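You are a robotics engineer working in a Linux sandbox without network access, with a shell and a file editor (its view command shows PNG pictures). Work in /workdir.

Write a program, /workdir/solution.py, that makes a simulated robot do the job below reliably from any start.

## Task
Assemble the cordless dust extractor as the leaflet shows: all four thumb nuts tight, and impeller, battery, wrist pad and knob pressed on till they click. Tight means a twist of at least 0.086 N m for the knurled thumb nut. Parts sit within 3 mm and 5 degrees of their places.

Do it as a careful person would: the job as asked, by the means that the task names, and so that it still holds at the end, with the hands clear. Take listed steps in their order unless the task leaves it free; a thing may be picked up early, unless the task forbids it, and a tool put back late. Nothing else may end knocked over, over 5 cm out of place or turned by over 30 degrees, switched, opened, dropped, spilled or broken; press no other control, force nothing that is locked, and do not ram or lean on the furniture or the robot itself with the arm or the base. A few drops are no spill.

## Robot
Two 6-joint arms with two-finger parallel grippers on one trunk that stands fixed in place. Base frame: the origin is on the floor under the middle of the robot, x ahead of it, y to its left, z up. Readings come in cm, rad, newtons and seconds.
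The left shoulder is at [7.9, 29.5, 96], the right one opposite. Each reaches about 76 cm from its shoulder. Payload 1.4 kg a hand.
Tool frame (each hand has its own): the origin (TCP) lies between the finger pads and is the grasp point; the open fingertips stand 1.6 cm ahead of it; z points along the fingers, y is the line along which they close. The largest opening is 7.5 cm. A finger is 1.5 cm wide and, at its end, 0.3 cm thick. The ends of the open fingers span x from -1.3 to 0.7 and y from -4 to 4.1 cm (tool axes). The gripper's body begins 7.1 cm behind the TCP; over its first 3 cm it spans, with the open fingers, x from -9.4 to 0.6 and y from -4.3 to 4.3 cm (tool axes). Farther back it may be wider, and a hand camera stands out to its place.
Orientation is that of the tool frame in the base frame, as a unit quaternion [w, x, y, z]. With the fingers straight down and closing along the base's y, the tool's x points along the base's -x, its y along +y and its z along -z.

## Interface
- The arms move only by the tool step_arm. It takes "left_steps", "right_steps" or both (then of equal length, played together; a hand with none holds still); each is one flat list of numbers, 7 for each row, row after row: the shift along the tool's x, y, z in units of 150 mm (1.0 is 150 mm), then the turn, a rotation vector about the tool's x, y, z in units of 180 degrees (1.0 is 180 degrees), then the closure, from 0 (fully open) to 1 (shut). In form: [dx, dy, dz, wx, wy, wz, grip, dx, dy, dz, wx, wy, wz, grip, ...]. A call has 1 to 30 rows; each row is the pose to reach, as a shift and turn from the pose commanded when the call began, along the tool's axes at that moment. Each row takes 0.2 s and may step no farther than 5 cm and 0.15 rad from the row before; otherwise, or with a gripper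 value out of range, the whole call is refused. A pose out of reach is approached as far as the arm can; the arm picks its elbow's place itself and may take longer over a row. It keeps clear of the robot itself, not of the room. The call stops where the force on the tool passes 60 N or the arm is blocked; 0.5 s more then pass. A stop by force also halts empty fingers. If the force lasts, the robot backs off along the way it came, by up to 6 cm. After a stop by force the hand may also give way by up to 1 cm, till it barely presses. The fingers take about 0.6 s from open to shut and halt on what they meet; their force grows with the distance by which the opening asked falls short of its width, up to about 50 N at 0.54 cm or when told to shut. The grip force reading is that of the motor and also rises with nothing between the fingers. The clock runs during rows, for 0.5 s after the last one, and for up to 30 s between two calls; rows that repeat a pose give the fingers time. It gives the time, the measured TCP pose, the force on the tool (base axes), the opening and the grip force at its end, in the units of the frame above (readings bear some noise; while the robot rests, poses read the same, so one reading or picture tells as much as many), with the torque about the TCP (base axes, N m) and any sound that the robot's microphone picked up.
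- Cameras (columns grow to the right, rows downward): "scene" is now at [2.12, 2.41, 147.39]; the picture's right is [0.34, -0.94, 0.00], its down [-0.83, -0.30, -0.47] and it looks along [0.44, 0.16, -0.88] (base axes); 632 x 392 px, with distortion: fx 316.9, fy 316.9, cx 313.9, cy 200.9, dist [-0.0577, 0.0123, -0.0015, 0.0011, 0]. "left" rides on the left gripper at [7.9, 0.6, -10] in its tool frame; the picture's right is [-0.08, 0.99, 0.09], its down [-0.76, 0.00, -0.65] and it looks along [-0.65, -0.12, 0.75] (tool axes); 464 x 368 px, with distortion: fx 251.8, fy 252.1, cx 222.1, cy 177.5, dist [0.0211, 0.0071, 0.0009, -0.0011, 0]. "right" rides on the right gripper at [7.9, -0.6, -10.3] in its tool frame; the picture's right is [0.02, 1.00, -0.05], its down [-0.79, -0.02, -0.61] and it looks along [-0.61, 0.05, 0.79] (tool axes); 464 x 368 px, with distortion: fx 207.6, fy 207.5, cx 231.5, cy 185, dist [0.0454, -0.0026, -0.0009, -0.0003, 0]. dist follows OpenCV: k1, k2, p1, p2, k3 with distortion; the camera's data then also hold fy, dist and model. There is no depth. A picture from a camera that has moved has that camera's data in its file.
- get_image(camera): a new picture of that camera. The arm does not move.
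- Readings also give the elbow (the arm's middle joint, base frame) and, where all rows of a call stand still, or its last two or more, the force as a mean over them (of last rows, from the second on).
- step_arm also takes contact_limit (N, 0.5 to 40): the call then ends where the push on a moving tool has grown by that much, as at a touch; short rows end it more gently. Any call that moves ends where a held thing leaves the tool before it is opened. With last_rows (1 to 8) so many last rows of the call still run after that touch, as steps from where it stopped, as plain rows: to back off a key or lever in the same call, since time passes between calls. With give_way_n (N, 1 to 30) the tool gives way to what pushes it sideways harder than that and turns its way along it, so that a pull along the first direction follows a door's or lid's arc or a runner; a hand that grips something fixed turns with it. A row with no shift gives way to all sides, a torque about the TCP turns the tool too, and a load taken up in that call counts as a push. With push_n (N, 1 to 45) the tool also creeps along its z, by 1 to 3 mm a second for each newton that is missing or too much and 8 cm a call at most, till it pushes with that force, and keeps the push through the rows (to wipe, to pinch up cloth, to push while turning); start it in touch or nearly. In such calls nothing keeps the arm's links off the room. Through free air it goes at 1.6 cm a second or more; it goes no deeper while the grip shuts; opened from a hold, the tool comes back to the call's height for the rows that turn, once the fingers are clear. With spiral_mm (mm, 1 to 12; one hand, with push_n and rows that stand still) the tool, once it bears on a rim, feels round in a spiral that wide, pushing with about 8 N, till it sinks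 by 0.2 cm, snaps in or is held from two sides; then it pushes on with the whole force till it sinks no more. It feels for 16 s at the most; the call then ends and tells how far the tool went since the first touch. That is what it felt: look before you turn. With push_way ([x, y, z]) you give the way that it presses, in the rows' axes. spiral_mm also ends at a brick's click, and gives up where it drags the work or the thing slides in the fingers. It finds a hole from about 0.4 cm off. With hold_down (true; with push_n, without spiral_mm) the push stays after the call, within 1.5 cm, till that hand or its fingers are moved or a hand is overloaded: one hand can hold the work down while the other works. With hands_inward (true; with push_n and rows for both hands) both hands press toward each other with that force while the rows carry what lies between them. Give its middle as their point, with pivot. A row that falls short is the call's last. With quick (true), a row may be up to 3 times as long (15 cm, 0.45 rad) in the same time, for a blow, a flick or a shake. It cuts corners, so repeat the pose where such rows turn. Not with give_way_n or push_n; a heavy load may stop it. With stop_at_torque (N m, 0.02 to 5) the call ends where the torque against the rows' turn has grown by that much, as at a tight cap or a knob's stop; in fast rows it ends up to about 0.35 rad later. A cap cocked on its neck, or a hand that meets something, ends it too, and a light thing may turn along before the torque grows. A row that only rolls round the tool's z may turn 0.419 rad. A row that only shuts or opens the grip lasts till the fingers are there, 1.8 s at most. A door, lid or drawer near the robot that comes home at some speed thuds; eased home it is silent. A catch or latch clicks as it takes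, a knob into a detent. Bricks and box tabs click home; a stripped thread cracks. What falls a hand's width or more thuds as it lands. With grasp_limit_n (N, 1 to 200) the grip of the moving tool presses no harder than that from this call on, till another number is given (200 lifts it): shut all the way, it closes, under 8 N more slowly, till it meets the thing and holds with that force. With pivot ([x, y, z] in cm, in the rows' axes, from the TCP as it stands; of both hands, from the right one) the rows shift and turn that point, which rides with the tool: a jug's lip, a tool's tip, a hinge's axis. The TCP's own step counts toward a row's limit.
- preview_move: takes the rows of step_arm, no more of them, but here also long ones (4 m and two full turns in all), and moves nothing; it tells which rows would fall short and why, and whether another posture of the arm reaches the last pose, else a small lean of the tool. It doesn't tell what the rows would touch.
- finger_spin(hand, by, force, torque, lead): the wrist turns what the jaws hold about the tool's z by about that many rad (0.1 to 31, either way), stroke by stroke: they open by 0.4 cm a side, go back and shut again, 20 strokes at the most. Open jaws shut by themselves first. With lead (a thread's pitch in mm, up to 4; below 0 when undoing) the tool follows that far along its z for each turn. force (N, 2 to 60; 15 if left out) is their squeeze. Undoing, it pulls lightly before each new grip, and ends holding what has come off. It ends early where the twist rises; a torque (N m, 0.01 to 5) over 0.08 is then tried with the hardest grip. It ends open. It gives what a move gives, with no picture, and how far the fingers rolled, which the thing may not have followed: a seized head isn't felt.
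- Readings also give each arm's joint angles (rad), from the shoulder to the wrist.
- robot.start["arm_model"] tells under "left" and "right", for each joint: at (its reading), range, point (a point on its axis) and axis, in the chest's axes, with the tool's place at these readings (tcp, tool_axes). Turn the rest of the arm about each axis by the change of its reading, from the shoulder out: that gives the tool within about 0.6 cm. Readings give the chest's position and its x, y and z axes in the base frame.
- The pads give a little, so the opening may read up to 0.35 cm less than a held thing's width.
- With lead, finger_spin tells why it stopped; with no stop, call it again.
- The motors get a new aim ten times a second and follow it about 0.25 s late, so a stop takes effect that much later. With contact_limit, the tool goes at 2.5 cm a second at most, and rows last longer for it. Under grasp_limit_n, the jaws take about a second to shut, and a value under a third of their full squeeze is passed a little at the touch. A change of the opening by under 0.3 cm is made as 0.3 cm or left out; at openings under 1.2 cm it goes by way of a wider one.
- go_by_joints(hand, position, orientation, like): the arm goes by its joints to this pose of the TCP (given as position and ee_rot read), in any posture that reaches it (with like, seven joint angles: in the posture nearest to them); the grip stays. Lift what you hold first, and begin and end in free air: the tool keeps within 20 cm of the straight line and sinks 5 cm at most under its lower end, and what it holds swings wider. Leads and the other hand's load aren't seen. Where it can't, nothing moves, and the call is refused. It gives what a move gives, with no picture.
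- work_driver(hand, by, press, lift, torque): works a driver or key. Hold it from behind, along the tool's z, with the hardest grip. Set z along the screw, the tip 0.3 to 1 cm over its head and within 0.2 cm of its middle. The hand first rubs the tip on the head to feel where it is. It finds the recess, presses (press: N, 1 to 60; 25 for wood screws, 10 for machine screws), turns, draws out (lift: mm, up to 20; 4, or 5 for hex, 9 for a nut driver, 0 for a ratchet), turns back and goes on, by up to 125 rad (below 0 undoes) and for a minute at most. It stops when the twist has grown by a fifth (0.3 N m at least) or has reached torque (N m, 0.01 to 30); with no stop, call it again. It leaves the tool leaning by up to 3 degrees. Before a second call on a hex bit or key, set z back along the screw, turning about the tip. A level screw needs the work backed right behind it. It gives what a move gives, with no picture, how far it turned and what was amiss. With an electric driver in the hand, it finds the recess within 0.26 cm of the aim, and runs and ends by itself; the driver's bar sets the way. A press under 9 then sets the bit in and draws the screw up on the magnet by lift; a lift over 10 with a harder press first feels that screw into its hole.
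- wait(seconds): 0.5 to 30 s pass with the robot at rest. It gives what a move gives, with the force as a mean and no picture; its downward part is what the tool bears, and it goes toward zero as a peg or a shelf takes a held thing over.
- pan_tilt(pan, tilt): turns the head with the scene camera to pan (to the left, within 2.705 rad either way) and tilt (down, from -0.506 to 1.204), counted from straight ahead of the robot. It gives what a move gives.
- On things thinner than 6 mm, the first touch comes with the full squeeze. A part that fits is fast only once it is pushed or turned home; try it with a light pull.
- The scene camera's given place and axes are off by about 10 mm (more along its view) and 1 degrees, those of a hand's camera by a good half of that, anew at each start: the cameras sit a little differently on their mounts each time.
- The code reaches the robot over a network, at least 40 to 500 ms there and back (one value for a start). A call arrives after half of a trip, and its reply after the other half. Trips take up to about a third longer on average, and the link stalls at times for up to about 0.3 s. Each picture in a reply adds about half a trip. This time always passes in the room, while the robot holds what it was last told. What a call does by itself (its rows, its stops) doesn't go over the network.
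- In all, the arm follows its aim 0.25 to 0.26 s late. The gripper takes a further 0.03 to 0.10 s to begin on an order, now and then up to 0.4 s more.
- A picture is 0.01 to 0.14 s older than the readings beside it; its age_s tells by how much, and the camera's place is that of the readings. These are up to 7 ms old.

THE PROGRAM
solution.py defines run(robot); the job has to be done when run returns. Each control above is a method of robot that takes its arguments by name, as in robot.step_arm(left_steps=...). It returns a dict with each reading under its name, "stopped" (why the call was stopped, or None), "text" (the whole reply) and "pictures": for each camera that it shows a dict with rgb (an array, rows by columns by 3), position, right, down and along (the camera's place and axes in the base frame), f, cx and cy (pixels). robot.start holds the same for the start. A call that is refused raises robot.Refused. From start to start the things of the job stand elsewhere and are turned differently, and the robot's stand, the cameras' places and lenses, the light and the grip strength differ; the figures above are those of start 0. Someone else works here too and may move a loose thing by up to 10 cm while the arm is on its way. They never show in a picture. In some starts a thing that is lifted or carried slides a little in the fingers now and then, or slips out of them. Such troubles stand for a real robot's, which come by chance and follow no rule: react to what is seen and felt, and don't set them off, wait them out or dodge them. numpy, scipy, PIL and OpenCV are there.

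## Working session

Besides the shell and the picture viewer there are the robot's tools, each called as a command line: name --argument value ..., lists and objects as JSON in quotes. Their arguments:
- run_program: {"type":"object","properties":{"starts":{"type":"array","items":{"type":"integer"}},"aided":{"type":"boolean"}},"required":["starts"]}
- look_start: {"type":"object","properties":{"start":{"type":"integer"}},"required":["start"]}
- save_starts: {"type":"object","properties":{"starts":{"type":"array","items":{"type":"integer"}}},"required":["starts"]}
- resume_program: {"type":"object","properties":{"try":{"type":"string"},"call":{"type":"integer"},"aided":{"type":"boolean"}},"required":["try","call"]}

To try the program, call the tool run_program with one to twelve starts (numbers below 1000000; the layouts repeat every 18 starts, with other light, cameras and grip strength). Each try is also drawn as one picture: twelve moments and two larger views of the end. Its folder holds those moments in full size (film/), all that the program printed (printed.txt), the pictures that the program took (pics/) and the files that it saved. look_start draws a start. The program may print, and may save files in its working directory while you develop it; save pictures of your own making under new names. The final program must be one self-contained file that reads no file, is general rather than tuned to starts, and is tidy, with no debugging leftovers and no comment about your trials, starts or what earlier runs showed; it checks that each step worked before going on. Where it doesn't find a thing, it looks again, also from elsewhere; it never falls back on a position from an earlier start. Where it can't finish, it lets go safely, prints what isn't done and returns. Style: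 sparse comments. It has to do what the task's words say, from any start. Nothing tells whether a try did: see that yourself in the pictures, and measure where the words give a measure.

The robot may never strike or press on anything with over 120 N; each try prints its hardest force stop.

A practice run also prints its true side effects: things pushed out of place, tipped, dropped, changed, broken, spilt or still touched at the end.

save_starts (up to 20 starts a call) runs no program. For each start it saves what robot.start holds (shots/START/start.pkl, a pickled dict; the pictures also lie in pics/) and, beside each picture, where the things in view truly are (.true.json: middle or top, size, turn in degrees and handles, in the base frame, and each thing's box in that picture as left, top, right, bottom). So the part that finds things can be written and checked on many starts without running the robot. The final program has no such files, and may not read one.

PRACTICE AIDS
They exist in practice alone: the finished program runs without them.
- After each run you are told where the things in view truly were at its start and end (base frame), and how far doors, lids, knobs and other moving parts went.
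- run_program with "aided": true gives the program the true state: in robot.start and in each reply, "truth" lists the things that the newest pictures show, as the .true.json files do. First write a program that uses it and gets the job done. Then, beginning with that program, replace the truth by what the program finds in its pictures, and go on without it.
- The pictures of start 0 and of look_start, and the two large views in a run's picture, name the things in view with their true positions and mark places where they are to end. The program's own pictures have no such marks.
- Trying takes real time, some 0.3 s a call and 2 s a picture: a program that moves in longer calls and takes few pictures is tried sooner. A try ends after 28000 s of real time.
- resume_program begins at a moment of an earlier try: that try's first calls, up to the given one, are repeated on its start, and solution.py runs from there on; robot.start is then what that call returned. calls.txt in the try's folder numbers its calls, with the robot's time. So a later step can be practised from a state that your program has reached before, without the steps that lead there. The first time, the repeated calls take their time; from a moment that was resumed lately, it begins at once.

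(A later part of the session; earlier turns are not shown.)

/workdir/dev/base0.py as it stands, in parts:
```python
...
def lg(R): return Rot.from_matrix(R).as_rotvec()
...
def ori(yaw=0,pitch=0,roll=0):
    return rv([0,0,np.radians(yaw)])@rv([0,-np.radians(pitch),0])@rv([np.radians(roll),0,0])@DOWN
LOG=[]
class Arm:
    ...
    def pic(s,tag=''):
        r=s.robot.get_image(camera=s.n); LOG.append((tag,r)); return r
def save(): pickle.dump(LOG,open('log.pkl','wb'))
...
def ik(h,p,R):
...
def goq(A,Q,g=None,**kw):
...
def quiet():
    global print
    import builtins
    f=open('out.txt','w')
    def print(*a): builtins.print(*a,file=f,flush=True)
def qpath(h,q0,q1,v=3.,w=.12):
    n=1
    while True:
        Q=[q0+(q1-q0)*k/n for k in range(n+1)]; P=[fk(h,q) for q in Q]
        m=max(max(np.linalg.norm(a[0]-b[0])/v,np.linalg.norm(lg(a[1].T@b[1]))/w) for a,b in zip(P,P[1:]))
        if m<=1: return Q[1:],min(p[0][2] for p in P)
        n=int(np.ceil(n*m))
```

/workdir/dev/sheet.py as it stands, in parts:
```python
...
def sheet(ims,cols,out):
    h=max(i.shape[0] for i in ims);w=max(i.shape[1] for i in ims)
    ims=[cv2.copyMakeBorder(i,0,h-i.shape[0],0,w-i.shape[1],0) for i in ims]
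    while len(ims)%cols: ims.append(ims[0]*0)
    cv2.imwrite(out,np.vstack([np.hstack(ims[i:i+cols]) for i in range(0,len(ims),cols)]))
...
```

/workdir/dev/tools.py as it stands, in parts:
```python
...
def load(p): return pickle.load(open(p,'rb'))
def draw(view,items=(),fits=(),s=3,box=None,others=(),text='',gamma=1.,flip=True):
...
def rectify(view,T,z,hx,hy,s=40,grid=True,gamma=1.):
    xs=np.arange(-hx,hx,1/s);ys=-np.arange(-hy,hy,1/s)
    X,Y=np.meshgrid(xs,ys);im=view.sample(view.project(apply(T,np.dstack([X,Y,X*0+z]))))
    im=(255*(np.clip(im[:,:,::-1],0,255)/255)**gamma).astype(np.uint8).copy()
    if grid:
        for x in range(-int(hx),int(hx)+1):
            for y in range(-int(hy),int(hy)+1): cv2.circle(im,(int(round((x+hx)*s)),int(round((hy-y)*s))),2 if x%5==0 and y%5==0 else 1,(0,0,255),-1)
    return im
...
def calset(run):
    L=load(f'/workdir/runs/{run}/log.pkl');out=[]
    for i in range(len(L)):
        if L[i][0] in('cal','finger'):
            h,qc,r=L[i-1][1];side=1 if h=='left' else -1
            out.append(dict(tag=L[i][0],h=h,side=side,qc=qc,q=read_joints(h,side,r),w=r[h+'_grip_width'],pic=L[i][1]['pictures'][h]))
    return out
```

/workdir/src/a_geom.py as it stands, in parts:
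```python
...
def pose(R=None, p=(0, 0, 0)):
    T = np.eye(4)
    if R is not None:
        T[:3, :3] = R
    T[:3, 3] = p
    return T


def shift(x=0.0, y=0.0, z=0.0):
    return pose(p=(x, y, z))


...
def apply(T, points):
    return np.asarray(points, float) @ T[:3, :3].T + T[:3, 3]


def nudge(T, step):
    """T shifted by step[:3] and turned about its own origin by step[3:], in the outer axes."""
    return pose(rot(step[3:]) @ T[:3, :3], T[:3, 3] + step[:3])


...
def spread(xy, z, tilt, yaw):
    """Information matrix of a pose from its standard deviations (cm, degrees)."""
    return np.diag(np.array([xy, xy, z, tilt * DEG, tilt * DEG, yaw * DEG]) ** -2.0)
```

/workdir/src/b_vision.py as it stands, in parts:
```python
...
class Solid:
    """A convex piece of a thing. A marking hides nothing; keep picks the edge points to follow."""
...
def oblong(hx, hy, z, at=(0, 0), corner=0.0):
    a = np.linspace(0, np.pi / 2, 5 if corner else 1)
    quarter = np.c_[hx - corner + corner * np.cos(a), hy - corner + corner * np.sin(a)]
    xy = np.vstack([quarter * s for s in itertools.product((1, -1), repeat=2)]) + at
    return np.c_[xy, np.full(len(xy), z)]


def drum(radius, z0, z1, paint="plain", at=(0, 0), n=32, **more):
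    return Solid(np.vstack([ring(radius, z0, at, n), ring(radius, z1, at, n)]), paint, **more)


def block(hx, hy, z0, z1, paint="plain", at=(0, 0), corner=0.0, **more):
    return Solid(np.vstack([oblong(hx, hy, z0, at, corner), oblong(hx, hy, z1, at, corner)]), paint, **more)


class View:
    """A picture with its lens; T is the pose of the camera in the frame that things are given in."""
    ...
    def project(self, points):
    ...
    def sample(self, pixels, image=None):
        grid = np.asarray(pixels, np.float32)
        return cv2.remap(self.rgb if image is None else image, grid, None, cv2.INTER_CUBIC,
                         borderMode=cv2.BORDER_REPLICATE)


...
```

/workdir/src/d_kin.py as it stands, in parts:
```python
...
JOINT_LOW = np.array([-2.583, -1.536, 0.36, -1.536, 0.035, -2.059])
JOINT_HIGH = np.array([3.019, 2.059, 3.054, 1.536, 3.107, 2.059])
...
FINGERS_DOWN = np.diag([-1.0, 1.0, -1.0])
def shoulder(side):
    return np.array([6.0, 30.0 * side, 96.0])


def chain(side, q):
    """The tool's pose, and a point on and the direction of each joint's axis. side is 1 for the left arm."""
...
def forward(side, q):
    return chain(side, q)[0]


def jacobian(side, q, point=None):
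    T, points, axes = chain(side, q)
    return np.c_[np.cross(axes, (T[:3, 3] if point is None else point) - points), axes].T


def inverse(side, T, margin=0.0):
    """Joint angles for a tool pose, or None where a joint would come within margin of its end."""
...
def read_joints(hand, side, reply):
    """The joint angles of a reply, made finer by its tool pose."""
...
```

View /workdir/v/a.png

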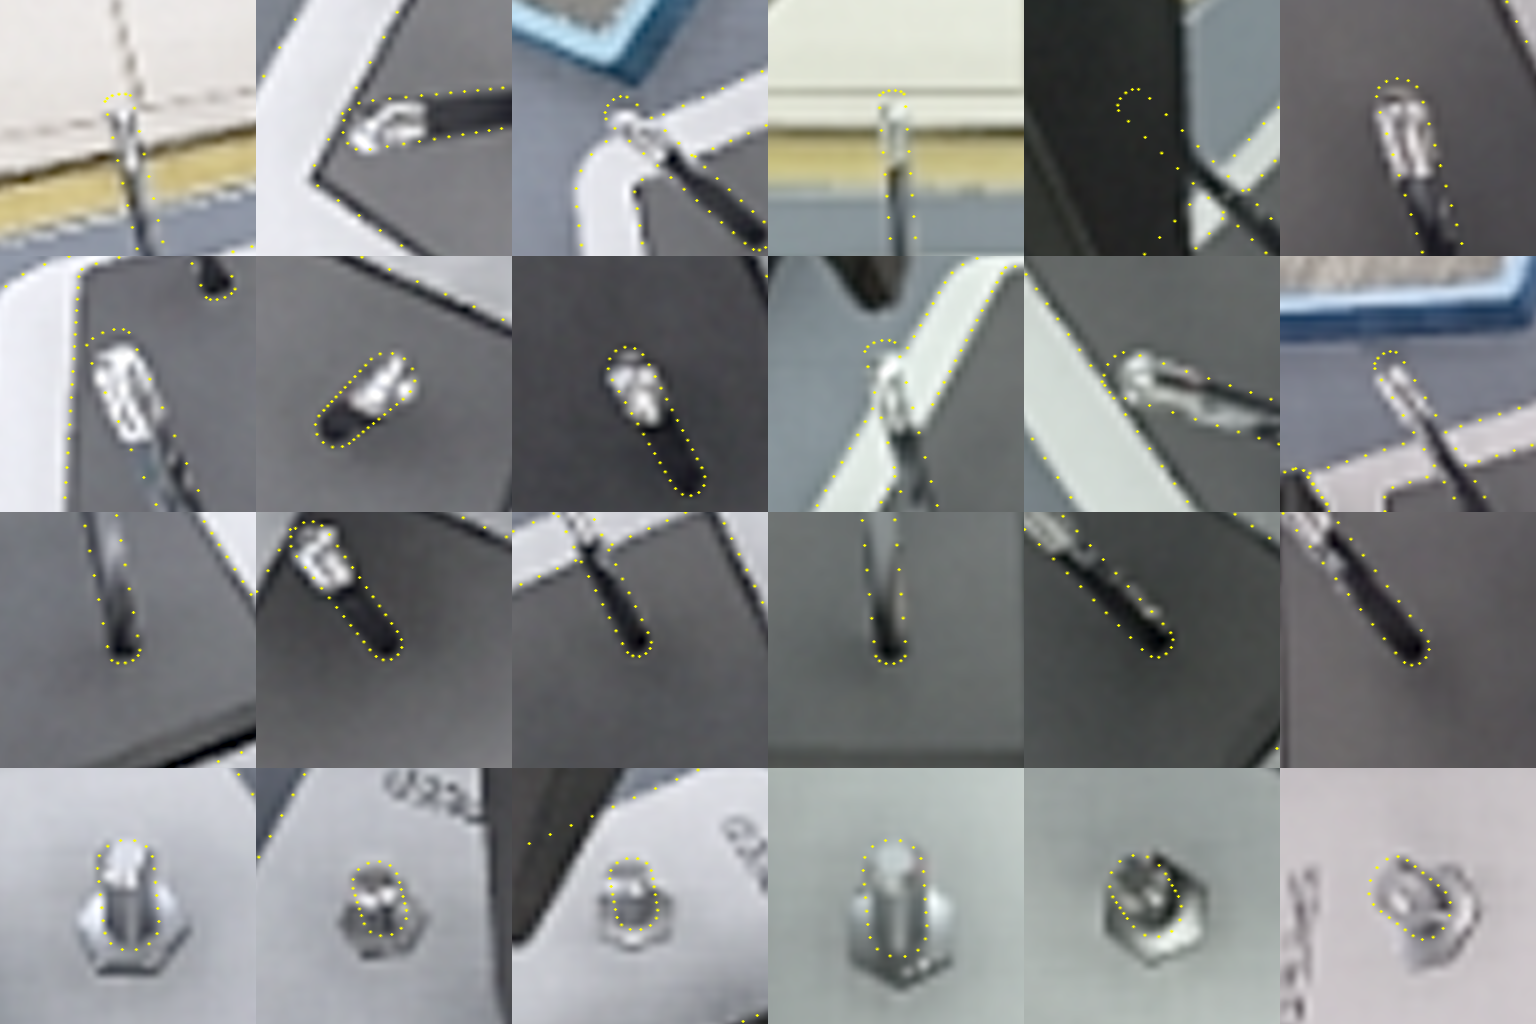

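```bash
cd /workdir && cat > src/c_parts.py <<'EOF'
# ---------------------------------------------------------------- the parts, each with its origin under its middle

FAN, BAY, SHAFT = (0.0, 2.6), (-2.0, -6.2), (4.6, -6.2)
DECK, PLATE, STUD_TOP, SHAFT_TOP = 1.2, 1.7, 5.95, 2.4
HOLES = [(x, y) for x in (-3.575, 3.575) for y in (-3.575, 3.575)]
STUDS = [(FAN[0] + x, FAN[1] + y) for x, y in HOLES]


def chassis_shape():
    plate = [oblong(half, half, z, FAN) for half, z in ((5.45, DECK), (5.45, 1.56), (5.33, PLATE))]
    shape = [block(6.7, 9.2, DECK - 0.01, DECK, "light", corner=0.8, step=0.35),
             block(6.6, 9.1, 0, DECK - 0.1, corner=0.8, step=1), Solid(np.vstack(plate), "dark", step=0.3)]
    for s in (1, -1):
        shape += [block(0.15, 2.2, DECK, 2.3, "dark", (BAY[0] + 3.65 * s, BAY[1])),
                  block(0.5, 0.3, DECK, DECK + 0.02, "brass", (-4.5, BAY[1] + 0.8 * s), marking=True)]
        shape += [block(1.2, 0.15, DECK, 2.3, "dark", (BAY[0] + 2.6 * s, BAY[1] + 2.05 * t)) for t in (1, -1)]
    return shape + [drum(0.2, PLATE, STUD_TOP, at=at, n=6) for at in STUDS] + [drum(0.3, DECK, SHAFT_TOP, at=SHAFT, n=6)]


EOF
cat > /tmp/t.py <<'EOF'
exec(open('/workdir/dev/tools.py').read())
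S=chassis_shape();res=load('/tmp/cal.pkl')
for s,D in res.items():
    for d,e in zip(D,[d for d in calset(f'008_start{s}') if d['tag']=='cal']):
        f=Fit(View(e['pic']),S,d['T'],spread(2,2,5,5),reaches=(6,3,2,2));d.update(T=f.T,info=f.info,share=f.share,count=f.count)
    print(s,np.percentile([d['share'] for d in D],[0,5,20,50,90]))
pickle.dump(res,open('/tmp/cal2.pkl','wb'))
EOF
python3 /tmp/t.py; cat > /tmp/k.py <<'EOF'
exec(open('/workdir/dev/tools.py').read())
from scipy.optimize import least_squares
res=load('/tmp/cal2.pkl')
def grav(side,q):
    T,P,A=chain(side,q)
    com=[(1.47,(P[1]+P[2])/2,1),(.98,(P[2]+P[3])/2,2),(.47,P[3]+.8*(P[4]-P[3]),3),(.4,P[4],4),(.7,apply(T,[-4,0,-11]),5)]
    return np.array([sum(m*np.cross(c-P[j],[0,0,-9.81])@A[j]/100 for m,c,k in com if k>=j) for j in range(6)])
def model(x,d,use):
    q=d['q']+x[6:12]
    if 'g' in use: q=q+x[12:18]*d['g']
    if 'b' in use: q=q+x[18:24]*d['sg']
    if 's' in use: q=q+x[30:36]*(d['q']-d['qm'])
    if 't' in use: q=q+x[36:42]*np.tanh(d['g']/.1)
    T=forward(d['side'],q)
    if 'B' in use: T=shift(*shoulder(d['side']))@nudge(np.eye(4),x[24:30])@shift(*-shoulder(d['side']))@T
    return T@nudge(d['mount'],x[:6])
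sd=np.r_[[.6]*3,[.012]*3,[.04]*6,[.02]*6,[.01]*6,[.5]*3,[.01]*3,[.02]*6,[.01]*6]
for s,DD in res.items():
  for h in ('left','right'):
    D=[d for d in DD if d['h']==h]
    for i,d in enumerate(D):
        d['mount']=inv(forward(d['side'],d['q']))@d['cam'];d['g']=grav(d['side'],d['q']);d['sg']=np.sign(d['q']-D[i-1]['q'])*(i>0);d['qm']=np.mean([e['q'] for e in D],0)
        d['rel']=inv(d['cam'])@d['T']
    D=[d for d in D if d['share']>.8]
    def err(x,use): return np.array([gap(model(x,d,use)@d['rel'],d['T0']) for d in D])
    for use in (sys.argv[1].split(',')):
        r=least_squares(lambda x:np.r_[(err(x,use)/np.r_[[.1]*3,[.003]*3]).ravel(),x/sd],np.zeros(42),x_scale=sd,max_nfev=6)
        e=err(r.x,use);print(s,h,use.ljust(5),(e[:,:3].std(0)*10).round(1),(e[:,3:].std(0)/DEG).round(2))
    x=r.x;print('   cam',x[:3].round(2),(x[3:6]/DEG).round(1),'off',(x[6:12]*1e3).round(0),'g',(x[12:18]*1e3).round(1),'b',(x[18:24]*1e3).round(1),'\n   B',x[24:27].round(2),(x[27:30]*1e3).round(0),'s',(x[30:36]*1e3).round(0),'t',(x[36:]*1e3).round(1))
EOF
python3 /tmp/k.py ,g,gb,gbt,gbtsB
```

```text
11 [0.925 0.957 0.975 0.998 1.   ]
7 [0.86  0.892 0.95  0.978 0.998]
12 [0.487 0.747 0.868 0.94  0.992]
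6 [0.87  0.912 0.942 0.974 0.998]
11 left       [1.  0.8 1.1] [0.17 0.15 0.2 ]
11 left g     [0.8 0.7 0.8] [0.15 0.11 0.2 ]
11 left gb    [0.8 0.6 0.7] [0.13 0.09 0.12]
11 left gbt   [0.7 0.6 0.7] [0.12 0.09 0.12]
11 left gbtsB [0.4 0.4 0.2] [0.07 0.06 0.08]
   cam [0.38 0.04 0.91] [ 0.4 -0.2 -0. ] off [ -2.  -1. -18.  -2. -20.   3.] g [-0.   2.   0.4  2.8 11.   1.6] b [-2.4 -1.  -0.4 -0.7 -2.  -2.2] 
   B [-0.25  0.31 -0.3 ] [  1. -12.   0.] s [ 1. -7.  5.  3.  9.  0.] t [ 0.  -0.1 -1.1  2.8  4.6  4. ]
11 right       [2.5 1.9 2.7] [0.34 0.32 0.23]
11 right g     [2.2 1.6 1.8] [0.45 0.3  0.22]
11 right gb    [2.2 1.6 1.9] [0.44 0.28 0.18]
11 right gbt   [2.2 1.5 1.9] [0.45 0.27 0.18]
11 right gbtsB [0.5 0.5 0.3] [0.1  0.08 0.08]
   cam [ 0.19 -0.18  0.05] [-0.3  0.1  0.1] off [-15.   6.   0. -62. -35.  24.] g [ 0.   0.7  0.9  4.3 -1.9 -0.1] b [-2.6 -0.8 -0.3 -0.7 -2.  -2. ] 
   B [-1.64 -0.18 -0.05] [ -6. -21.  -1.] s [ 2.  1.  2.  0.  3. -1.] t [ 0.   0.4  0.   1.2  3.3 -0.2]
7 left       [1.2 1.2 0.9] [0.14 0.21 0.18]
7 left g     [1.2 1.  0.9] [0.13 0.2  0.18]
7 left gb    [0.9 0.8 0.7] [0.14 0.15 0.1 ]
7 left gbt   [0.9 0.8 0.7] [0.14 0.15 0.1 ]
7 left gbtsB [0.5 0.6 0.5] [0.1  0.08 0.09]
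   cam [-0.12 -0.09 -0.02] [ 0.1 -0.3  0. ] off [-2. -5.  8. -9. 28. 11.] g [ 0.   1.2  0.3  9.4 -0.6  4. ] b [-2.5 -0.9  0.  -0.8 -1.8 -2.2] 
   B [-0.18 -0.51  0.36] [ 3. -4.  0.] s [ 5.  1.  7. 10. 13.  1.] t [-0.  -0.3  0.5 -2.1  6.2 10. ]
7 right       [1.6 2.  1.6] [0.25 0.19 0.17]
7 right g     [1.2 1.9 0.8] [0.28 0.21 0.17]
7 right gb    [1.  1.5 0.6] [0.23 0.23 0.11]
7 right gbt   [1.  1.5 0.7] [0.21 0.24 0.11]
7 right gbtsB [0.5 0.7 0.5] [0.08 0.09 0.09]
   cam [0.72 0.15 0.21] [0.1 0.3 0. ] off [ 8. -3.  1. 42.  6. 17.] g [ -0.    1.   -0.4   6.  -15.2   0. ] b [-2.4 -1.   0.2 -0.3 -1.6 -1.9] 
   B [ 1.13 -0.48 -0.46] [ 4. -7.  0.] s [2. 0. 4. 3. 6. 0.] t [ 0.  -0.2  0.1  1.6  7.6  0.1]
12 left       [1.3 1.4 1.3] [0.16 0.17 0.19]
12 left g     [0.9 1.2 1. ] [0.18 0.15 0.19]
12 left gb    [0.8 0.8 0.8] [0.15 0.13 0.08]
12 left gbt   [0.6 0.7 0.8] [0.14 0.12 0.08]
12 left gbtsB [0.3 0.3 0.3] [0.07 0.07 0.05]
   cam [ 0.1   0.2  -0.32] [-0.3  0.1 -0. ] off [ 7.  6. -9. 26. 18. -7.] g [-0.   1.5  0.9  3.4  2.4  0.9] b [-3.  -1.4 -0.6 -1.2 -2.  -1.4] 
   B [ 0.53 -0.03 -0.37] [ -2. -15.  -0.] s [-2. -4.  3.  3.  5.  0.] t [-0.   0.3 -0.6  2.7  4.7  2.3]
12 right       [1.3 1.1 1.6] [0.3  0.39 0.19]
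12 right g     [1.2 1.1 1.5] [0.33 0.34 0.19]
12 right gb    [1.  0.8 1.3] [0.32 0.32 0.11]
12 right gbt   [0.9 0.8 1.3] [0.32 0.32 0.1 ]
12 right gbtsB [0.6 0.5 0.7] [0.24 0.26 0.11]
   cam [ 0.78 -0.1  -0.85] [-0.1  0.5 -0.1] off [  8.  16.  -6. -43.  12. -16.] g [-0.   1.6 -2.  11.6  1.8 -3.7] b [-2.7 -0.9 -0.4 -0.9 -1.8 -1.1] 
   B [-0.98 -0.4   0.62] [ -4. -13.   0.] s [ -7. -12.   7.   9.  -9.   1.] t [ 0.   1.  -0.4  3.5  2.1 -9.3]
6 left       [0.7 0.9 1. ] [0.21 0.18 0.2 ]
6 left g     [0.6 0.9 0.9] [0.17 0.17 0.2 ]
6 left gb    [0.6 0.6 0.8] [0.14 0.17 0.12]
6 left gbt   [0.5 0.6 0.8] [0.13 0.17 0.11]
6 left gbtsB [0.4 0.5 0.4] [0.1  0.12 0.08]
   cam [ 0.82 -0.11 -0.52] [-0.   0.3 -0.5] off [ -5.  -7. -10.   8. -25. 105.] g [-0.   2.8  0.3  1.5  9.1  0.1] b [-2.5 -1.1 -0.5 -0.4 -1.3 -1.9] 
   B [0.18 0.57 0.01] [  5. -10.   0.] s [  0. -12.   6.   1.   5.   0.] t [-0.  -0.5 -0.6  2.5  4.1  0.1]
6 right       [1.7 2.3 1.8] [0.18 0.16 0.18]
6 right g     [1.2 2.  1.3] [0.23 0.18 0.18]
6 right gb    [1.  1.4 1. ] [0.2  0.2  0.17]
6 right gbt   [1.  1.4 1. ] [0.2  0.2  0.17]
6 right gbtsB [0.8 0.8 0.5] [0.07 0.07 0.11]
   cam [ 0.29  0.46 -0.4 ] [ 0.1  0.3 -0.3] off [  5.  38.   8.  38.  22. -21.] g [-0.  -1.7 -3.  18.6 -7.5 -2. ] b [-2.8 -1.1  0.  -1.8 -2.  -1.8] 
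   B [ 1.05 -0.04 -0.24] [ -1. -17.   0.] s [ 3. 15.  0.  7. -2. -1.] t [-0.   2.4  0.5  4.6  3.5 -5. ]
```

```bash
cd /workdir && cat dev/base0.py - > solution.py <<'EOF'
def mv(A,p,O,g=None):
    q=ik(A.n,np.array(p,float),O)
    if q is None: print('noik',p); return
    r=goq(A,qpath(A.n,ik(A.n,A.p,A.R),q)[0]+[q],g); print([ (k,v) for k,v in r.items() if 'reach' in k]); return r
def run(robot):
    quiet()
    L=Arm(robot,'left'); R=Arm(robot,'right')
    mv(R,[30,-25,92],ori(60,20)); mv(L,[33,8,86],ori(0))
    mv(R,[33,-4,92],ori(90,25))
    for yaw,g in ((0,0),(0,1),(-45,1),(-90,1),(-90,.5),(-135,.5),(0,.5),(45,.5),(75,.5)):
        r=mv(L,[33,8,86],ori(yaw),g); LOG.append(('state',r)); R.pic('side')
    mv(L,[33,10,86],ori(0),0); mv(R,[33,-14,99],ori(90,40))
    for yaw in (0,-90,75):
        r=mv(L,[33,10,86],ori(yaw)); LOG.append(('state',r)); R.pic('side')
    mv(R,[26,-48,98],ori(0))
    mv(L,[33,5,92],ori(0))
    def reach(p,O):
        hi=np.array([32,p[1],p[2]]); rows=[]
        for a,b in ((hi,O),(np.array(p),O)): rows+=list(L.R.T@(a-L.p)/15)+list(lg(L.R.T@b)/np.pi)+[0]
        return robot.preview_move(left_steps=[float(x) for x in rows])['text'][:170]
    for yaw in (0,-45,-90,-135):
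        for z in (74,78,82,86): print(yaw,z,reach([12,5,z],ori(yaw)))
    for y in (20,35,50,60,70): print('y',y,reach([15,y,74],ori(0)))
    save()
EOF
```

```text
(no output)
```

run_program --starts '[11]' --aided true

```text
start 11: the program ran to its end; ended at 47 s after 52 calls; force stops 0; side effects: none; picture: runs/009_start11/film.png
truly, at the start (base frame, cm): extractor chassis middle [40.1, -0.9, 78.8], turned -83.0 degrees; rubber damper middle [32.2, 27.8, 76.3], turned 2.0 degrees; rubber damper middle [27.5, 21.8, 76.3], turned 65.0 degrees; rubber damper middle [35.2, 12.4, 76.3], turned -125.0 degrees; rubber damper middle [34.7, 18.5, 76.3], turned 135.0 degrees; fan frame middle [49.9, 16.3, 77.0], turned -72.0 degrees; extractor hood middle [47.9, 35.6, 80.0], turned -5.0 degrees; pleated filter middle [50.4, -15.6, 76.9], turned 52.0 degrees; top grille middle [47.3, -30.9, 76.8], turned -85.0 degrees; fan impeller middle [26.7, 0.7, 77.4], turned -160.0 degrees; knurled thumb nut middle [36.1, -16.3, 76.4], turned -64.0 degrees; knurled thumb nut middle [26.7, -8.6, 76.4], turned -27.0 degrees; knurled thumb nut middle [37.2, -19.7, 76.4], turned -66.0 degrees; knurled thumb nut middle [24.8, -36.1, 75.5], turned -35.0 degrees; battery pack middle [33.0, 35.4, 76.7], turned -24.0 degrees; wrist pad middle [35.3, -31.7, 77.5], turned 102.0 degrees
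truly, at the end (base frame, cm): extractor chassis middle [40.1, -0.9, 78.8], turned -83.0 degrees; rubber damper middle [32.2, 27.8, 76.3], turned 2.0 degrees; rubber damper middle [27.5, 21.8, 76.3], turned 65.0 degrees; rubber damper middle [35.2, 12.4, 76.3], turned -125.0 degrees; rubber damper middle [34.7, 18.5, 76.3], turned 135.0 degrees; fan frame middle [49.9, 16.3, 77.0], turned -72.0 degrees; extractor hood middle [47.9, 35.6, 80.0], turned -5.0 degrees; pleated filter middle [50.4, -15.6, 76.9], turned 52.0 degrees; top grille middle [47.3, -30.9, 76.8], turned -85.0 degrees; fan impeller middle [26.7, 0.7, 77.4], turned -160.0 degrees; knurled thumb nut middle [36.1, -16.3, 76.4], turned -64.0 degrees; knurled thumb nut middle [26.7, -8.6, 76.4], turned -27.0 degrees; knurled thumb nut middle [37.2, -19.7, 76.4], turned -66.0 degrees; knurled thumb nut middle [24.8, -36.1, 75.5], turned -35.0 degrees; battery pack middle [33.0, 35.4, 76.7], turned -24.0 degrees; wrist pad middle [35.3, -31.7, 77.5], turned 102.0 degrees
```

```bash
cd /workdir && grep -v '^\[\]' runs/009_start11/out.txt | cut -c1-190; cat > /tmp/t.py <<'EOF'
exec(open('/workdir/dev/tools.py').read())
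L=load('runs/009_start11/log.pkl')
sheet([draw(View(L[i+1][1]['pictures']['right']),s=1.2,gamma=.6,box=(90,0,390,290)) for i in range(0,len(L),2)],4,'v/a.png')
EOF
python3 /tmp/t.py
```

```text
[('left hand out of reach, approached as far as the arm can', 'row 3 (row 3: the arm would meet the other arm; short by 0.1 cm and 0.157 rad)')]
[('left hand out of reach, approached as far as the arm can', 'row 1 (row 1: the arm would meet the other arm; short by 0.2 cm and 0.105 rad)')]
[('left hand out of reach, approached as far as the arm can', 'row 1 (row 1: the arm would meet the other arm; short by 0.2 cm and 0.105 rad)')]
[('left hand out of reach, approached as far as the arm can', 'row 15 (row 15: joint 6 at its end (1 is at the shoulder); short by 0.1 cm and 0.157 rad)')]
[('left hand out of reach, approached as far as the arm can', 'row 1 (row 1: joint 6 at its end (1 is at the shoulder); short by 0.2 cm and 0.105 rad)')]
[('left hand out of reach, approached as far as the arm can', 'row 1 (row 1: joint 6 at its end (1 is at the shoulder); short by 0.2 cm and 0.105 rad)')]
0 74 left hand would fall short: row 2 (row 2: the arm would meet the robot's body; short by 14.5 cm and 0.0 rad; no clear posture reaches the last pose from here)
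0 78 left hand would fall short: row 2 (row 2: the arm would meet the robot's body; short by 6.1 cm and 0.0 rad; no clear posture reaches the last pose from here)
0 82 left hand would fall short: row 2 (row 2: the arm would meet the robot's body; short by 6.0 cm and 0.0 rad; no clear posture reaches the last pose from here)
0 86 left hand would fall short: row 2 (row 2: the arm would meet the robot's body; short by 5.9 cm and 0.0 rad; no clear posture reaches the last pose from here)
-45 74 left hand would fall short: row 2 (row 2: the arm would meet the robot's body; short by 12.5 cm and 0.0 rad; no clear posture reaches the last pose from here)
-45 78 left hand would fall short: row 2 (row 2: the arm would meet the robot's body; short by 9.1 cm and 0.0 rad; no clear posture reaches the last pose from here)
-45 82 left hand would fall short: row 2 (row 2: the arm would meet the robot's body; short by 8.6 cm and 0.0 rad; no clear posture reaches the last pose from here)
-45 86 left hand would fall short: row 2 (row 2: the arm would meet the robot's body; short by 7.9 cm and 0.0 rad; no clear posture reaches the last pose from here)
-90 74 left hand would fall short: row 2 (row 2: the arm would meet the robot's body; short by 11.1 cm and 0.0 rad; no clear posture reaches the last pose from here)
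-90 78 left hand would fall short: row 2 (row 2: the arm would meet the robot's body; short by 11.1 cm and 0.0 rad; no clear posture reaches the last pose from here)
-90 82 left hand would fall short: row 2 (row 2: the arm would meet the robot's body; short by 10.4 cm and 0.0 rad; no clear posture reaches the last pose from here)
-90 86 left hand would fall short: row 2 (row 2: the arm would meet the robot's body; short by 8.9 cm and 0.0 rad; no clear posture reaches the last pose from here)
-135 74 left hand would fall short: row 2 (row 2: the arm would meet the robot's body; short by 15.6 cm and 0.0 rad; no clear posture reaches the last pose from here)
-135 78 left hand would fall short: row 2 (row 2: the arm would meet the robot's body; short by 15.6 cm and 0.0 rad; no clear posture reaches the last pose from here)
-135 82 left hand would fall short: row 2 (row 2: the arm would meet the robot's body; short by 12.6 cm and 0.0 rad; no clear posture reaches the last pose from here)
-135 86 left hand would fall short: row 2 (row 2: the arm would meet the robot's body; short by 9.1 cm and 0.0 rad; no clear posture reaches the last pose from here)
y 20 left hand would fall short: row 2 (row 2: the arm would meet the robot's body; short by 13.5 cm and 0.0 rad; no clear posture reaches the last pose from here)
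y 35 left hand would fall short: row 2 (row 2: the arm would meet the robot's body; short by 15.5 cm and 0.0 rad; no clear posture reaches the last pose from here)
y 50 left hand would fall short: row 2 (row 2: the arm would meet the robot's body; short by 7.6 cm and 0.0 rad; no clear posture reaches the last pose from here)
y 60 every row is in reach
y 70 every row is in reach
```

View /workdir/v/a.png

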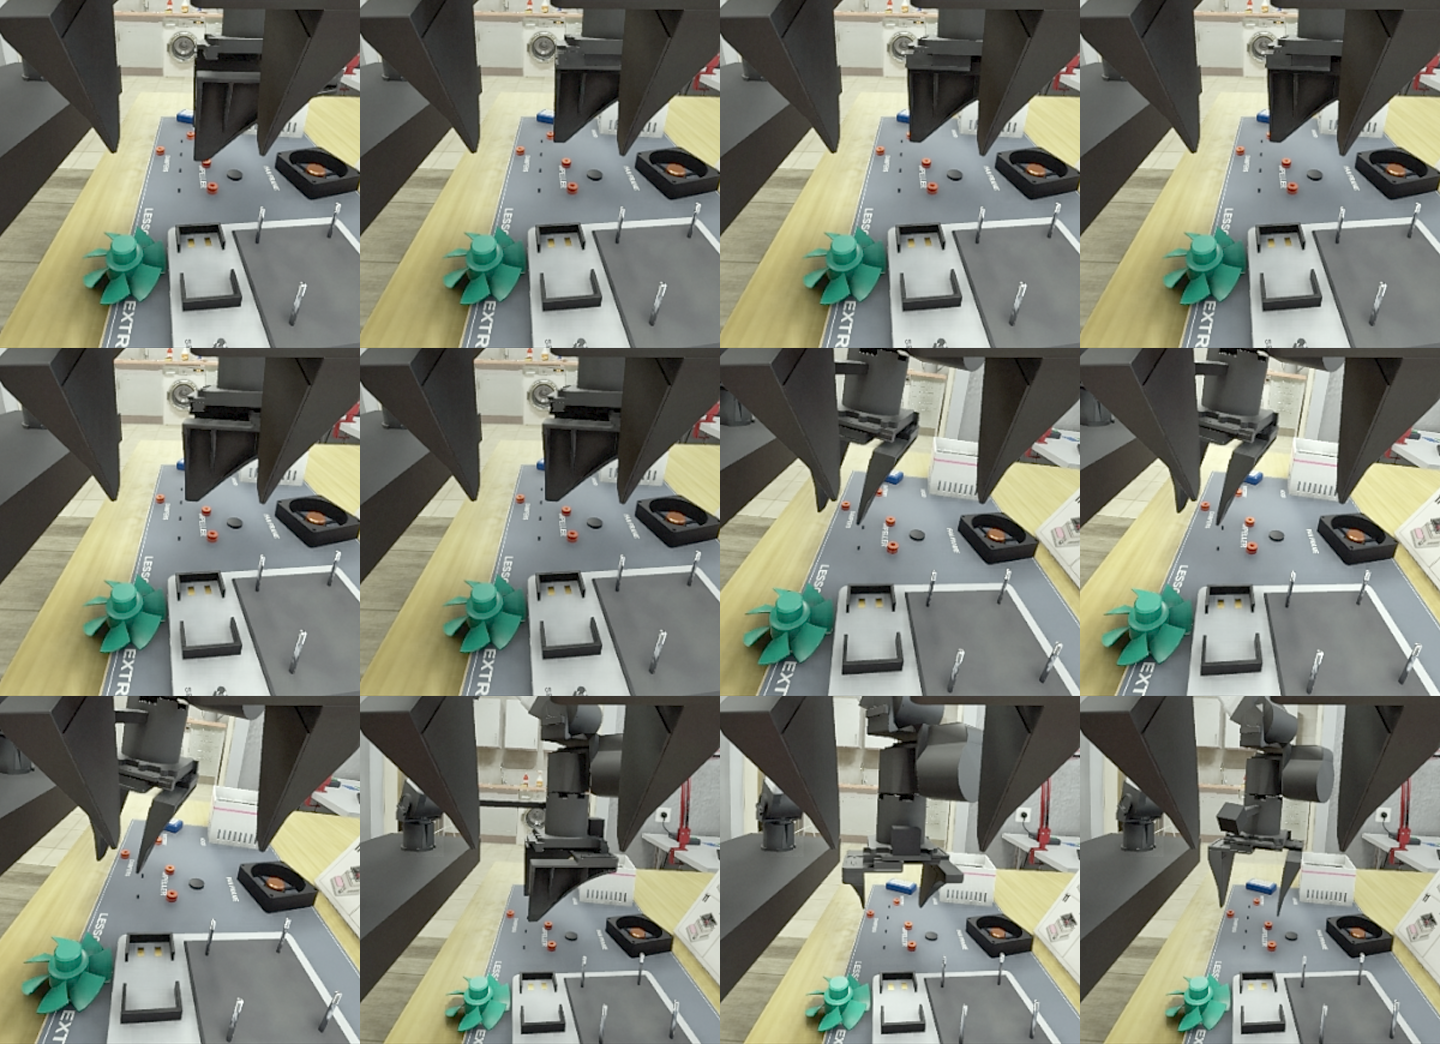

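```bash
cd /workdir && cat >> src/d_kin.py <<'EOF'
class Calibration:
    """How an arm truly stands for its readings: its mount, joint zeros, sag, and the camera's mount."""

    USUAL = np.r_[0, 0, 0, 0, -0.01, 0, np.zeros(6), 0, 0.0012, 0.0005, 0.008, 0.015, 0.005, np.zeros(6)]
    SPREAD = np.r_[1.2, 1.2, 1.2, 0.005, 0.008, 0.005, 0.015, 0.02, 0.015, 0.04, 0.035, 0.04,
                   1e-4, 0.001, 0.001, 0.004, 0.01, 0.005, [0.6] * 3, [0.008] * 3]
    UNSTEADY = np.array([1.5, 0.9, 0.8, 1.5, 1.8, 1.8]) * 1e-3

    def __init__(self, side, mount):
        self.side, self.told_mount = side, mount
        self.x, self.cov = self.USUAL.copy(), np.diag(self.SPREAD ** 2)
        self.sightings, self.finger_fits = [], []

    @property
    def mount(self):
        return nudge(self.told_mount, self.x[18:])

    def weight(self, q):
        """The torque of the arm's own weight about each joint (N m)."""
        T, points, axes = chain(self.side, q)
        middles = np.vstack([(points[1:5] + points[2:]) / 2, apply(T, [-4, 0, -11])])
        masses = np.triu(np.tile([1.47, 0.98, 0.47, 0.4, 0.7], (6, 1)), -1)
        lever = masses @ middles - masses.sum(1)[:, None] * points
        return 0.0981 * (lever[:, 0] * axes[:, 1] - lever[:, 1] * axes[:, 0])

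    def tool(self, q):
        base = nudge(shift(*shoulder(self.side)), self.x[:6]) @ shift(*-shoulder(self.side))
        return base @ forward(self.side, q + self.x[6:12] + self.x[12:18] * self.weight(q))

    def joints(self, T, margin=0.0, rounds=2):
        """The readings at which the tool truly has the pose T, or None."""
        base = nudge(shift(*shoulder(self.side)), self.x[:6]) @ shift(*-shoulder(self.side))
        true = inverse(self.side, inv(base) @ T, -0.11)
        if true is None:
            return None
        q = true - self.x[6:12]
        for _ in range(rounds):
            q = true - self.x[6:12] - self.x[12:18] * self.weight(q)
        return q if (q > JOINT_LOW + margin).all() and (q < JOINT_HIGH - margin).all() else None

    def effect(self, q, point):
        """How a thing that the camera sees at point seems to move with each parameter."""
        def about(origin):
            return np.block([[np.eye(3), np.cross(point - origin, np.eye(3))], [np.zeros((3, 3)), np.eye(3)]])
        T, J = self.tool(q), jacobian(self.side, q, point)
        camera = about((T @ self.mount)[:3, 3]) @ np.kron(np.eye(2), T[:3, :3])
        return np.hstack([about(shoulder(self.side)), J, J * self.weight(q), camera])

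    def wobble(self, q, point):
        J = jacobian(self.side, q, point) * self.UNSTEADY
        return J @ J.T + np.diag([0.02 ** 2] * 3 + [0.001 ** 2] * 3)

    def doubt(self, q, point):
        """Covariance of where a thing at point is seen from these readings."""
        A = self.effect(q, point)
        return A @ self.cov @ A.T + self.wobble(q, point)

    def add(self, q, view, fit, known):
        """Notes that a thing whose pose is known was seen as fit."""
        cov = np.linalg.inv(fit.info / 4 + spread(3, 3, 20, 20)) + self.wobble(q, known[:3, 3])
        self.sightings.append((q, inv(view.T) @ fit.T, np.linalg.inv(cov), known))

    def solve(self, rounds=3):
        for step in range(rounds):
            H = np.diag(self.SPREAD ** -2.0)
            g = H @ (self.USUAL - self.x)
            for q, seen, info, known in self.sightings:
                T = self.tool(q) @ self.mount @ seen
                A, miss = self.effect(q, T[:3, 3]), gap(known, T)
                trust = 1 / (1 + miss @ info @ miss / 30) if step else 1
                H += trust * A.T @ info @ A
                g += trust * A.T @ info @ miss
            for seen, info in self.finger_fits:
                T, A = self.mount @ seen, np.eye(6)
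                A[:3, 3:] = np.cross(T[:3, 3] - self.mount[:3, 3], np.eye(3))
                H[18:, 18:] += A.T @ info @ A
                g[18:] += A.T @ info @ gap(np.eye(4), T)
            self.cov = np.linalg.inv(H)
            self.x = self.x + self.cov @ g


EOF
cat > /tmp/k.py <<'EOF'
exec(open('/workdir/dev/tools.py').read())
import types
res=load('/tmp/cal2.pkl');C={}
B=np.array([2.6,1,.3,.8,1.8,2])*1e-3
for s,DD in res.items():
  for h in ('left','right'):
    D=[d for d in DD if d['h']==h]
    for i,d in enumerate(D): d['ql']=d['q']-B*np.sign(d['q']-D[i-1]['q'])*(i>0)
    D=[d for d in D if d['share']>.8]
    for n in (6,12,45):
        c=Calibration(d['side'],inv(forward(d['side'],d['q']))@d['cam'])
        for d in D[:n]: c.add(d['ql'],types.SimpleNamespace(T=d['cam']),types.SimpleNamespace(T=d['T'],info=d['info']),d['T0'])
        t=time.time();c.solve(4);t=time.time()-t
        e=np.array([gap(c.tool(d['ql'])@c.mount@inv(d['cam'])@d['T'],d['T0']) for d in D])
        Tp=pose(FINGERS_DOWN,[30,38*d['side'],78]);q=inverse(d['side'],Tp)
        print(s,h,n,(np.sqrt((e[:,:3]**2).mean(0))*10).round(1),(e[:,3:].std(0)/DEG).round(2),'far',(np.sqrt(np.diag(c.doubt(q,Tp[:3,3])))[:3]*10).round(1),(c.tool(q)@c.mount@inv(c.told_mount))[:3,3].round(2),np.sqrt(np.diag(c.cov))[18:21].round(2),round(t,2))
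    print('   ',(c.x[12:18]*1e3).round(1),c.x[18:21]);C[s,h]=(c.side,c.told_mount,c.x,c.cov)
pickle.dump(C,open('/workdir/dev/cals.pkl','wb'))
EOF
python3 /tmp/k.py; cat >> dev/tools.py <<'EOF'
def oldcal(s,h):
    a=load('/workdir/dev/cals.pkl')[s,h];c=Calibration(a[0],a[1]);c.x=a[2];c.cov=a[3];return c
EOF
cat > /tmp/t.py <<'EOF'
exec(open('/workdir/dev/tools.py').read())
L=load('runs/009_start11/log.pkl');cl,cr=oldcal(11,'left'),oldcal(11,'right');ims=[]
XZ=pose(np.array([[1,0,0],[0,0,1],[0,-1,0.]]));YZ=pose(np.array([[0,0,-1],[1,0,0],[0,-1,0.]]))
for i,M,off in ((0,XZ,(-4,-3.9,-4)),(1,XZ,(-4,-.1,-4)),(5,XZ,(-4,-2,-4)),(11,YZ,(.6,0,-4)),(10,YZ,(-5,0,-4)),(9,XZ,(-4,0,-14))):
    r=L[2*i][1];v=View(L[2*i+1][1]['pictures']['right']);v.T=cr.tool(read_joints('right',-1,r))@cr.mount
    T=cl.tool(read_joints('left',1,r));ims.append(rectify(v,T@shift(*off)@M,0,*((7,7,36) if i!=9 else (16,16,16)),gamma=.55))
sheet(ims,3,'v/a.png')
r=L[0][1];v=View(L[1][1]['pictures']['right']);v.T=cr.tool(read_joints('right',-1,r))@cr.mount
print(v.T[:3,3]);sheet([rectify(v,pose(np.array([[1,0,0],[0,0,-1],[0,1,0.]]),[15,10,85]),0,12,12,24,gamma=.5)],1,'v/b.png')
for s in (1,3,9,10,14):
    d=load(f'shots/{s}/start.pkl');v=View(d['pictures']['scene'])
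    X=np.arange(5,25,.05);g=v.sample(v.project(np.c_[X,X*0-5,X*0+85])[None])[0].mean(1);print(s,X[np.argmax(np.abs(np.diff(g))[:300])])
EOF
python3 /tmp/t.py
```

```text
11 left 6 [0.9 1.1 1.1] [0.11 0.13 0.21] far [2.1 2.  1.2] [30.17 37.83 76.96] [0.07 0.12 0.19] 0.02
11 left 12 [0.7 0.8 0.5] [0.11 0.13 0.21] far [1.8 1.5 1. ] [30.32 37.93 76.94] [0.04 0.11 0.15] 0.03
11 left 45 [0.6 0.8 0.4] [0.11 0.13 0.21] far [1.1 1.  0.7] [30.34 38.17 76.91] [0.02 0.1  0.08] 0.12
    [0.  0.8 0.2 8.1 9.9 4.4] [0.358 0.096 0.854]
11 right 6 [0.9 0.8 0.8] [0.21 0.17 0.19] far [2.5 1.9 1.4] [ 29.96 -38.42  77.77] [0.09 0.13 0.18] 0.02
11 right 12 [0.9 0.9 0.6] [0.17 0.15 0.19] far [1.6 1.4 1. ] [ 29.99 -38.41  77.82] [0.06 0.11 0.13] 0.03
11 right 45 [0.8 0.8 0.5] [0.16 0.15 0.18] far [1.  0.9 0.7] [ 29.86 -38.31  77.79] [0.02 0.1  0.08] 0.12
    [ 0.   0.8  0.7  4.9 14.1  4.4] [ 0.14  -0.153  0.039]
7 left 6 [1.  1.1 1.2] [0.2  0.17 0.25] far [3.4 2.3 1.8] [29.75 37.51 78.02] [0.08 0.11 0.24] 0.02
7 left 12 [1.  1.1 0.7] [0.18 0.15 0.25] far [2.5 1.8 1.4] [29.94 37.54 78.12] [0.06 0.1  0.17] 0.03
7 left 45 [0.7 1.  0.7] [0.17 0.13 0.25] far [1.3 1.1 0.9] [29.69 37.48 78.06] [0.03 0.09 0.1 ] 0.12
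    [ 0.   1.   0.2 -0.8  6.6  3.6] [-0.115 -0.088 -0.229]
7 right 6 [1.3 1.2 1.2] [0.18 0.23 0.22] far [2.7 2.  1.4] [ 29.67 -37.74  77.55] [0.07 0.12 0.24] 0.02
7 right 12 [1.6 1.1 0.9] [0.16 0.23 0.22] far [2.  1.5 0.9] [ 29.69 -37.82  77.4 ] [0.06 0.11 0.15] 0.03
7 right 45 [1.1 0.9 0.7] [0.15 0.17 0.23] far [1.1 0.9 0.6] [ 29.76 -37.78  77.47] [0.03 0.1  0.08] 0.12
    [0.  0.8 0.6 2.4 8.1 3.8] [0.744 0.151 0.172]
12 left 6 [0.8 0.9 0.6] [0.19 0.2  0.26] far [2.4 1.7 1.3] [30.07 38.17 78.18] [0.1  0.13 0.2 ] 0.02
12 left 12 [0.8 0.9 0.5] [0.17 0.19 0.26] far [1.4 1.3 0.9] [29.94 38.09 78.18] [0.05 0.1  0.14] 0.03
12 left 45 [0.7 0.8 0.5] [0.16 0.15 0.26] far [1.  0.9 0.7] [30.04 38.21 78.16] [0.03 0.1  0.08] 0.12
    [0.  0.9 0.1 8.9 9.1 4.7] [ 0.076  0.317 -0.431]
12 right 6 [1.2 1.2 0.8] [0.39 0.41 0.2 ] far [4.1 2.4 2. ] [ 29.69 -38.33  78.79] [0.11 0.14 0.23] 0.02
12 right 12 [1.  0.9 0.7] [0.33 0.38 0.22] far [2.5 2.  1.5] [ 29.34 -38.4   78.84] [0.07 0.12 0.17] 0.03
12 right 45 [0.9 0.8 0.7] [0.32 0.39 0.22] far [1.5 1.4 1. ] [ 29.2  -38.33  78.85] [0.03 0.11 0.12] 0.09
    [ 0.   0.5  0.6  6.4 23.1  4.3] [ 0.858 -0.018 -0.957]
6 left 6 [1.2 1.7 1.2] [0.22 0.26 0.31] far [2.  1.6 1.1] [29.4  37.39 78.43] [0.09 0.13 0.2 ] 0.02
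6 left 12 [1.1 1.3 0.8] [0.2 0.2 0.3] far [1.7 1.4 0.9] [29.49 37.44 78.46] [0.05 0.11 0.15] 0.03
6 left 45 [1.1 1.2 0.7] [0.19 0.2  0.31] far [1.1 0.9 0.7] [29.6  37.54 78.4 ] [0.03 0.1  0.09] 0.12
    [ 0.   1.1  0.5  6.5 13.3  4. ] [ 0.847 -0.071 -0.677]
6 right 6 [1.2 1.1 1. ] [0.14 0.17 0.28] far [3.4 2.1 1.7] [ 29.71 -37.58  78.42] [0.07 0.12 0.27] 0.02
6 right 12 [1.1 1.  0.9] [0.14 0.17 0.27] far [2.5 1.5 1.2] [ 29.88 -37.46  78.35] [0.05 0.11 0.18] 0.03
6 right 45 [1.  0.8 0.7] [0.13 0.17 0.27] far [1.3 1.1 0.8] [ 29.94 -37.62  78.35] [0.02 0.1  0.09] 0.12
    [ 0.   0.5 -0.1  5.2  3.2  3.7] [ 0.306  0.501 -0.429]
[ 31.946 -16.493  97.444]
1 19.849999999999948
3 17.499999999999957
9 19.949999999999946
10 16.84999999999996
14 16.549999999999958
```

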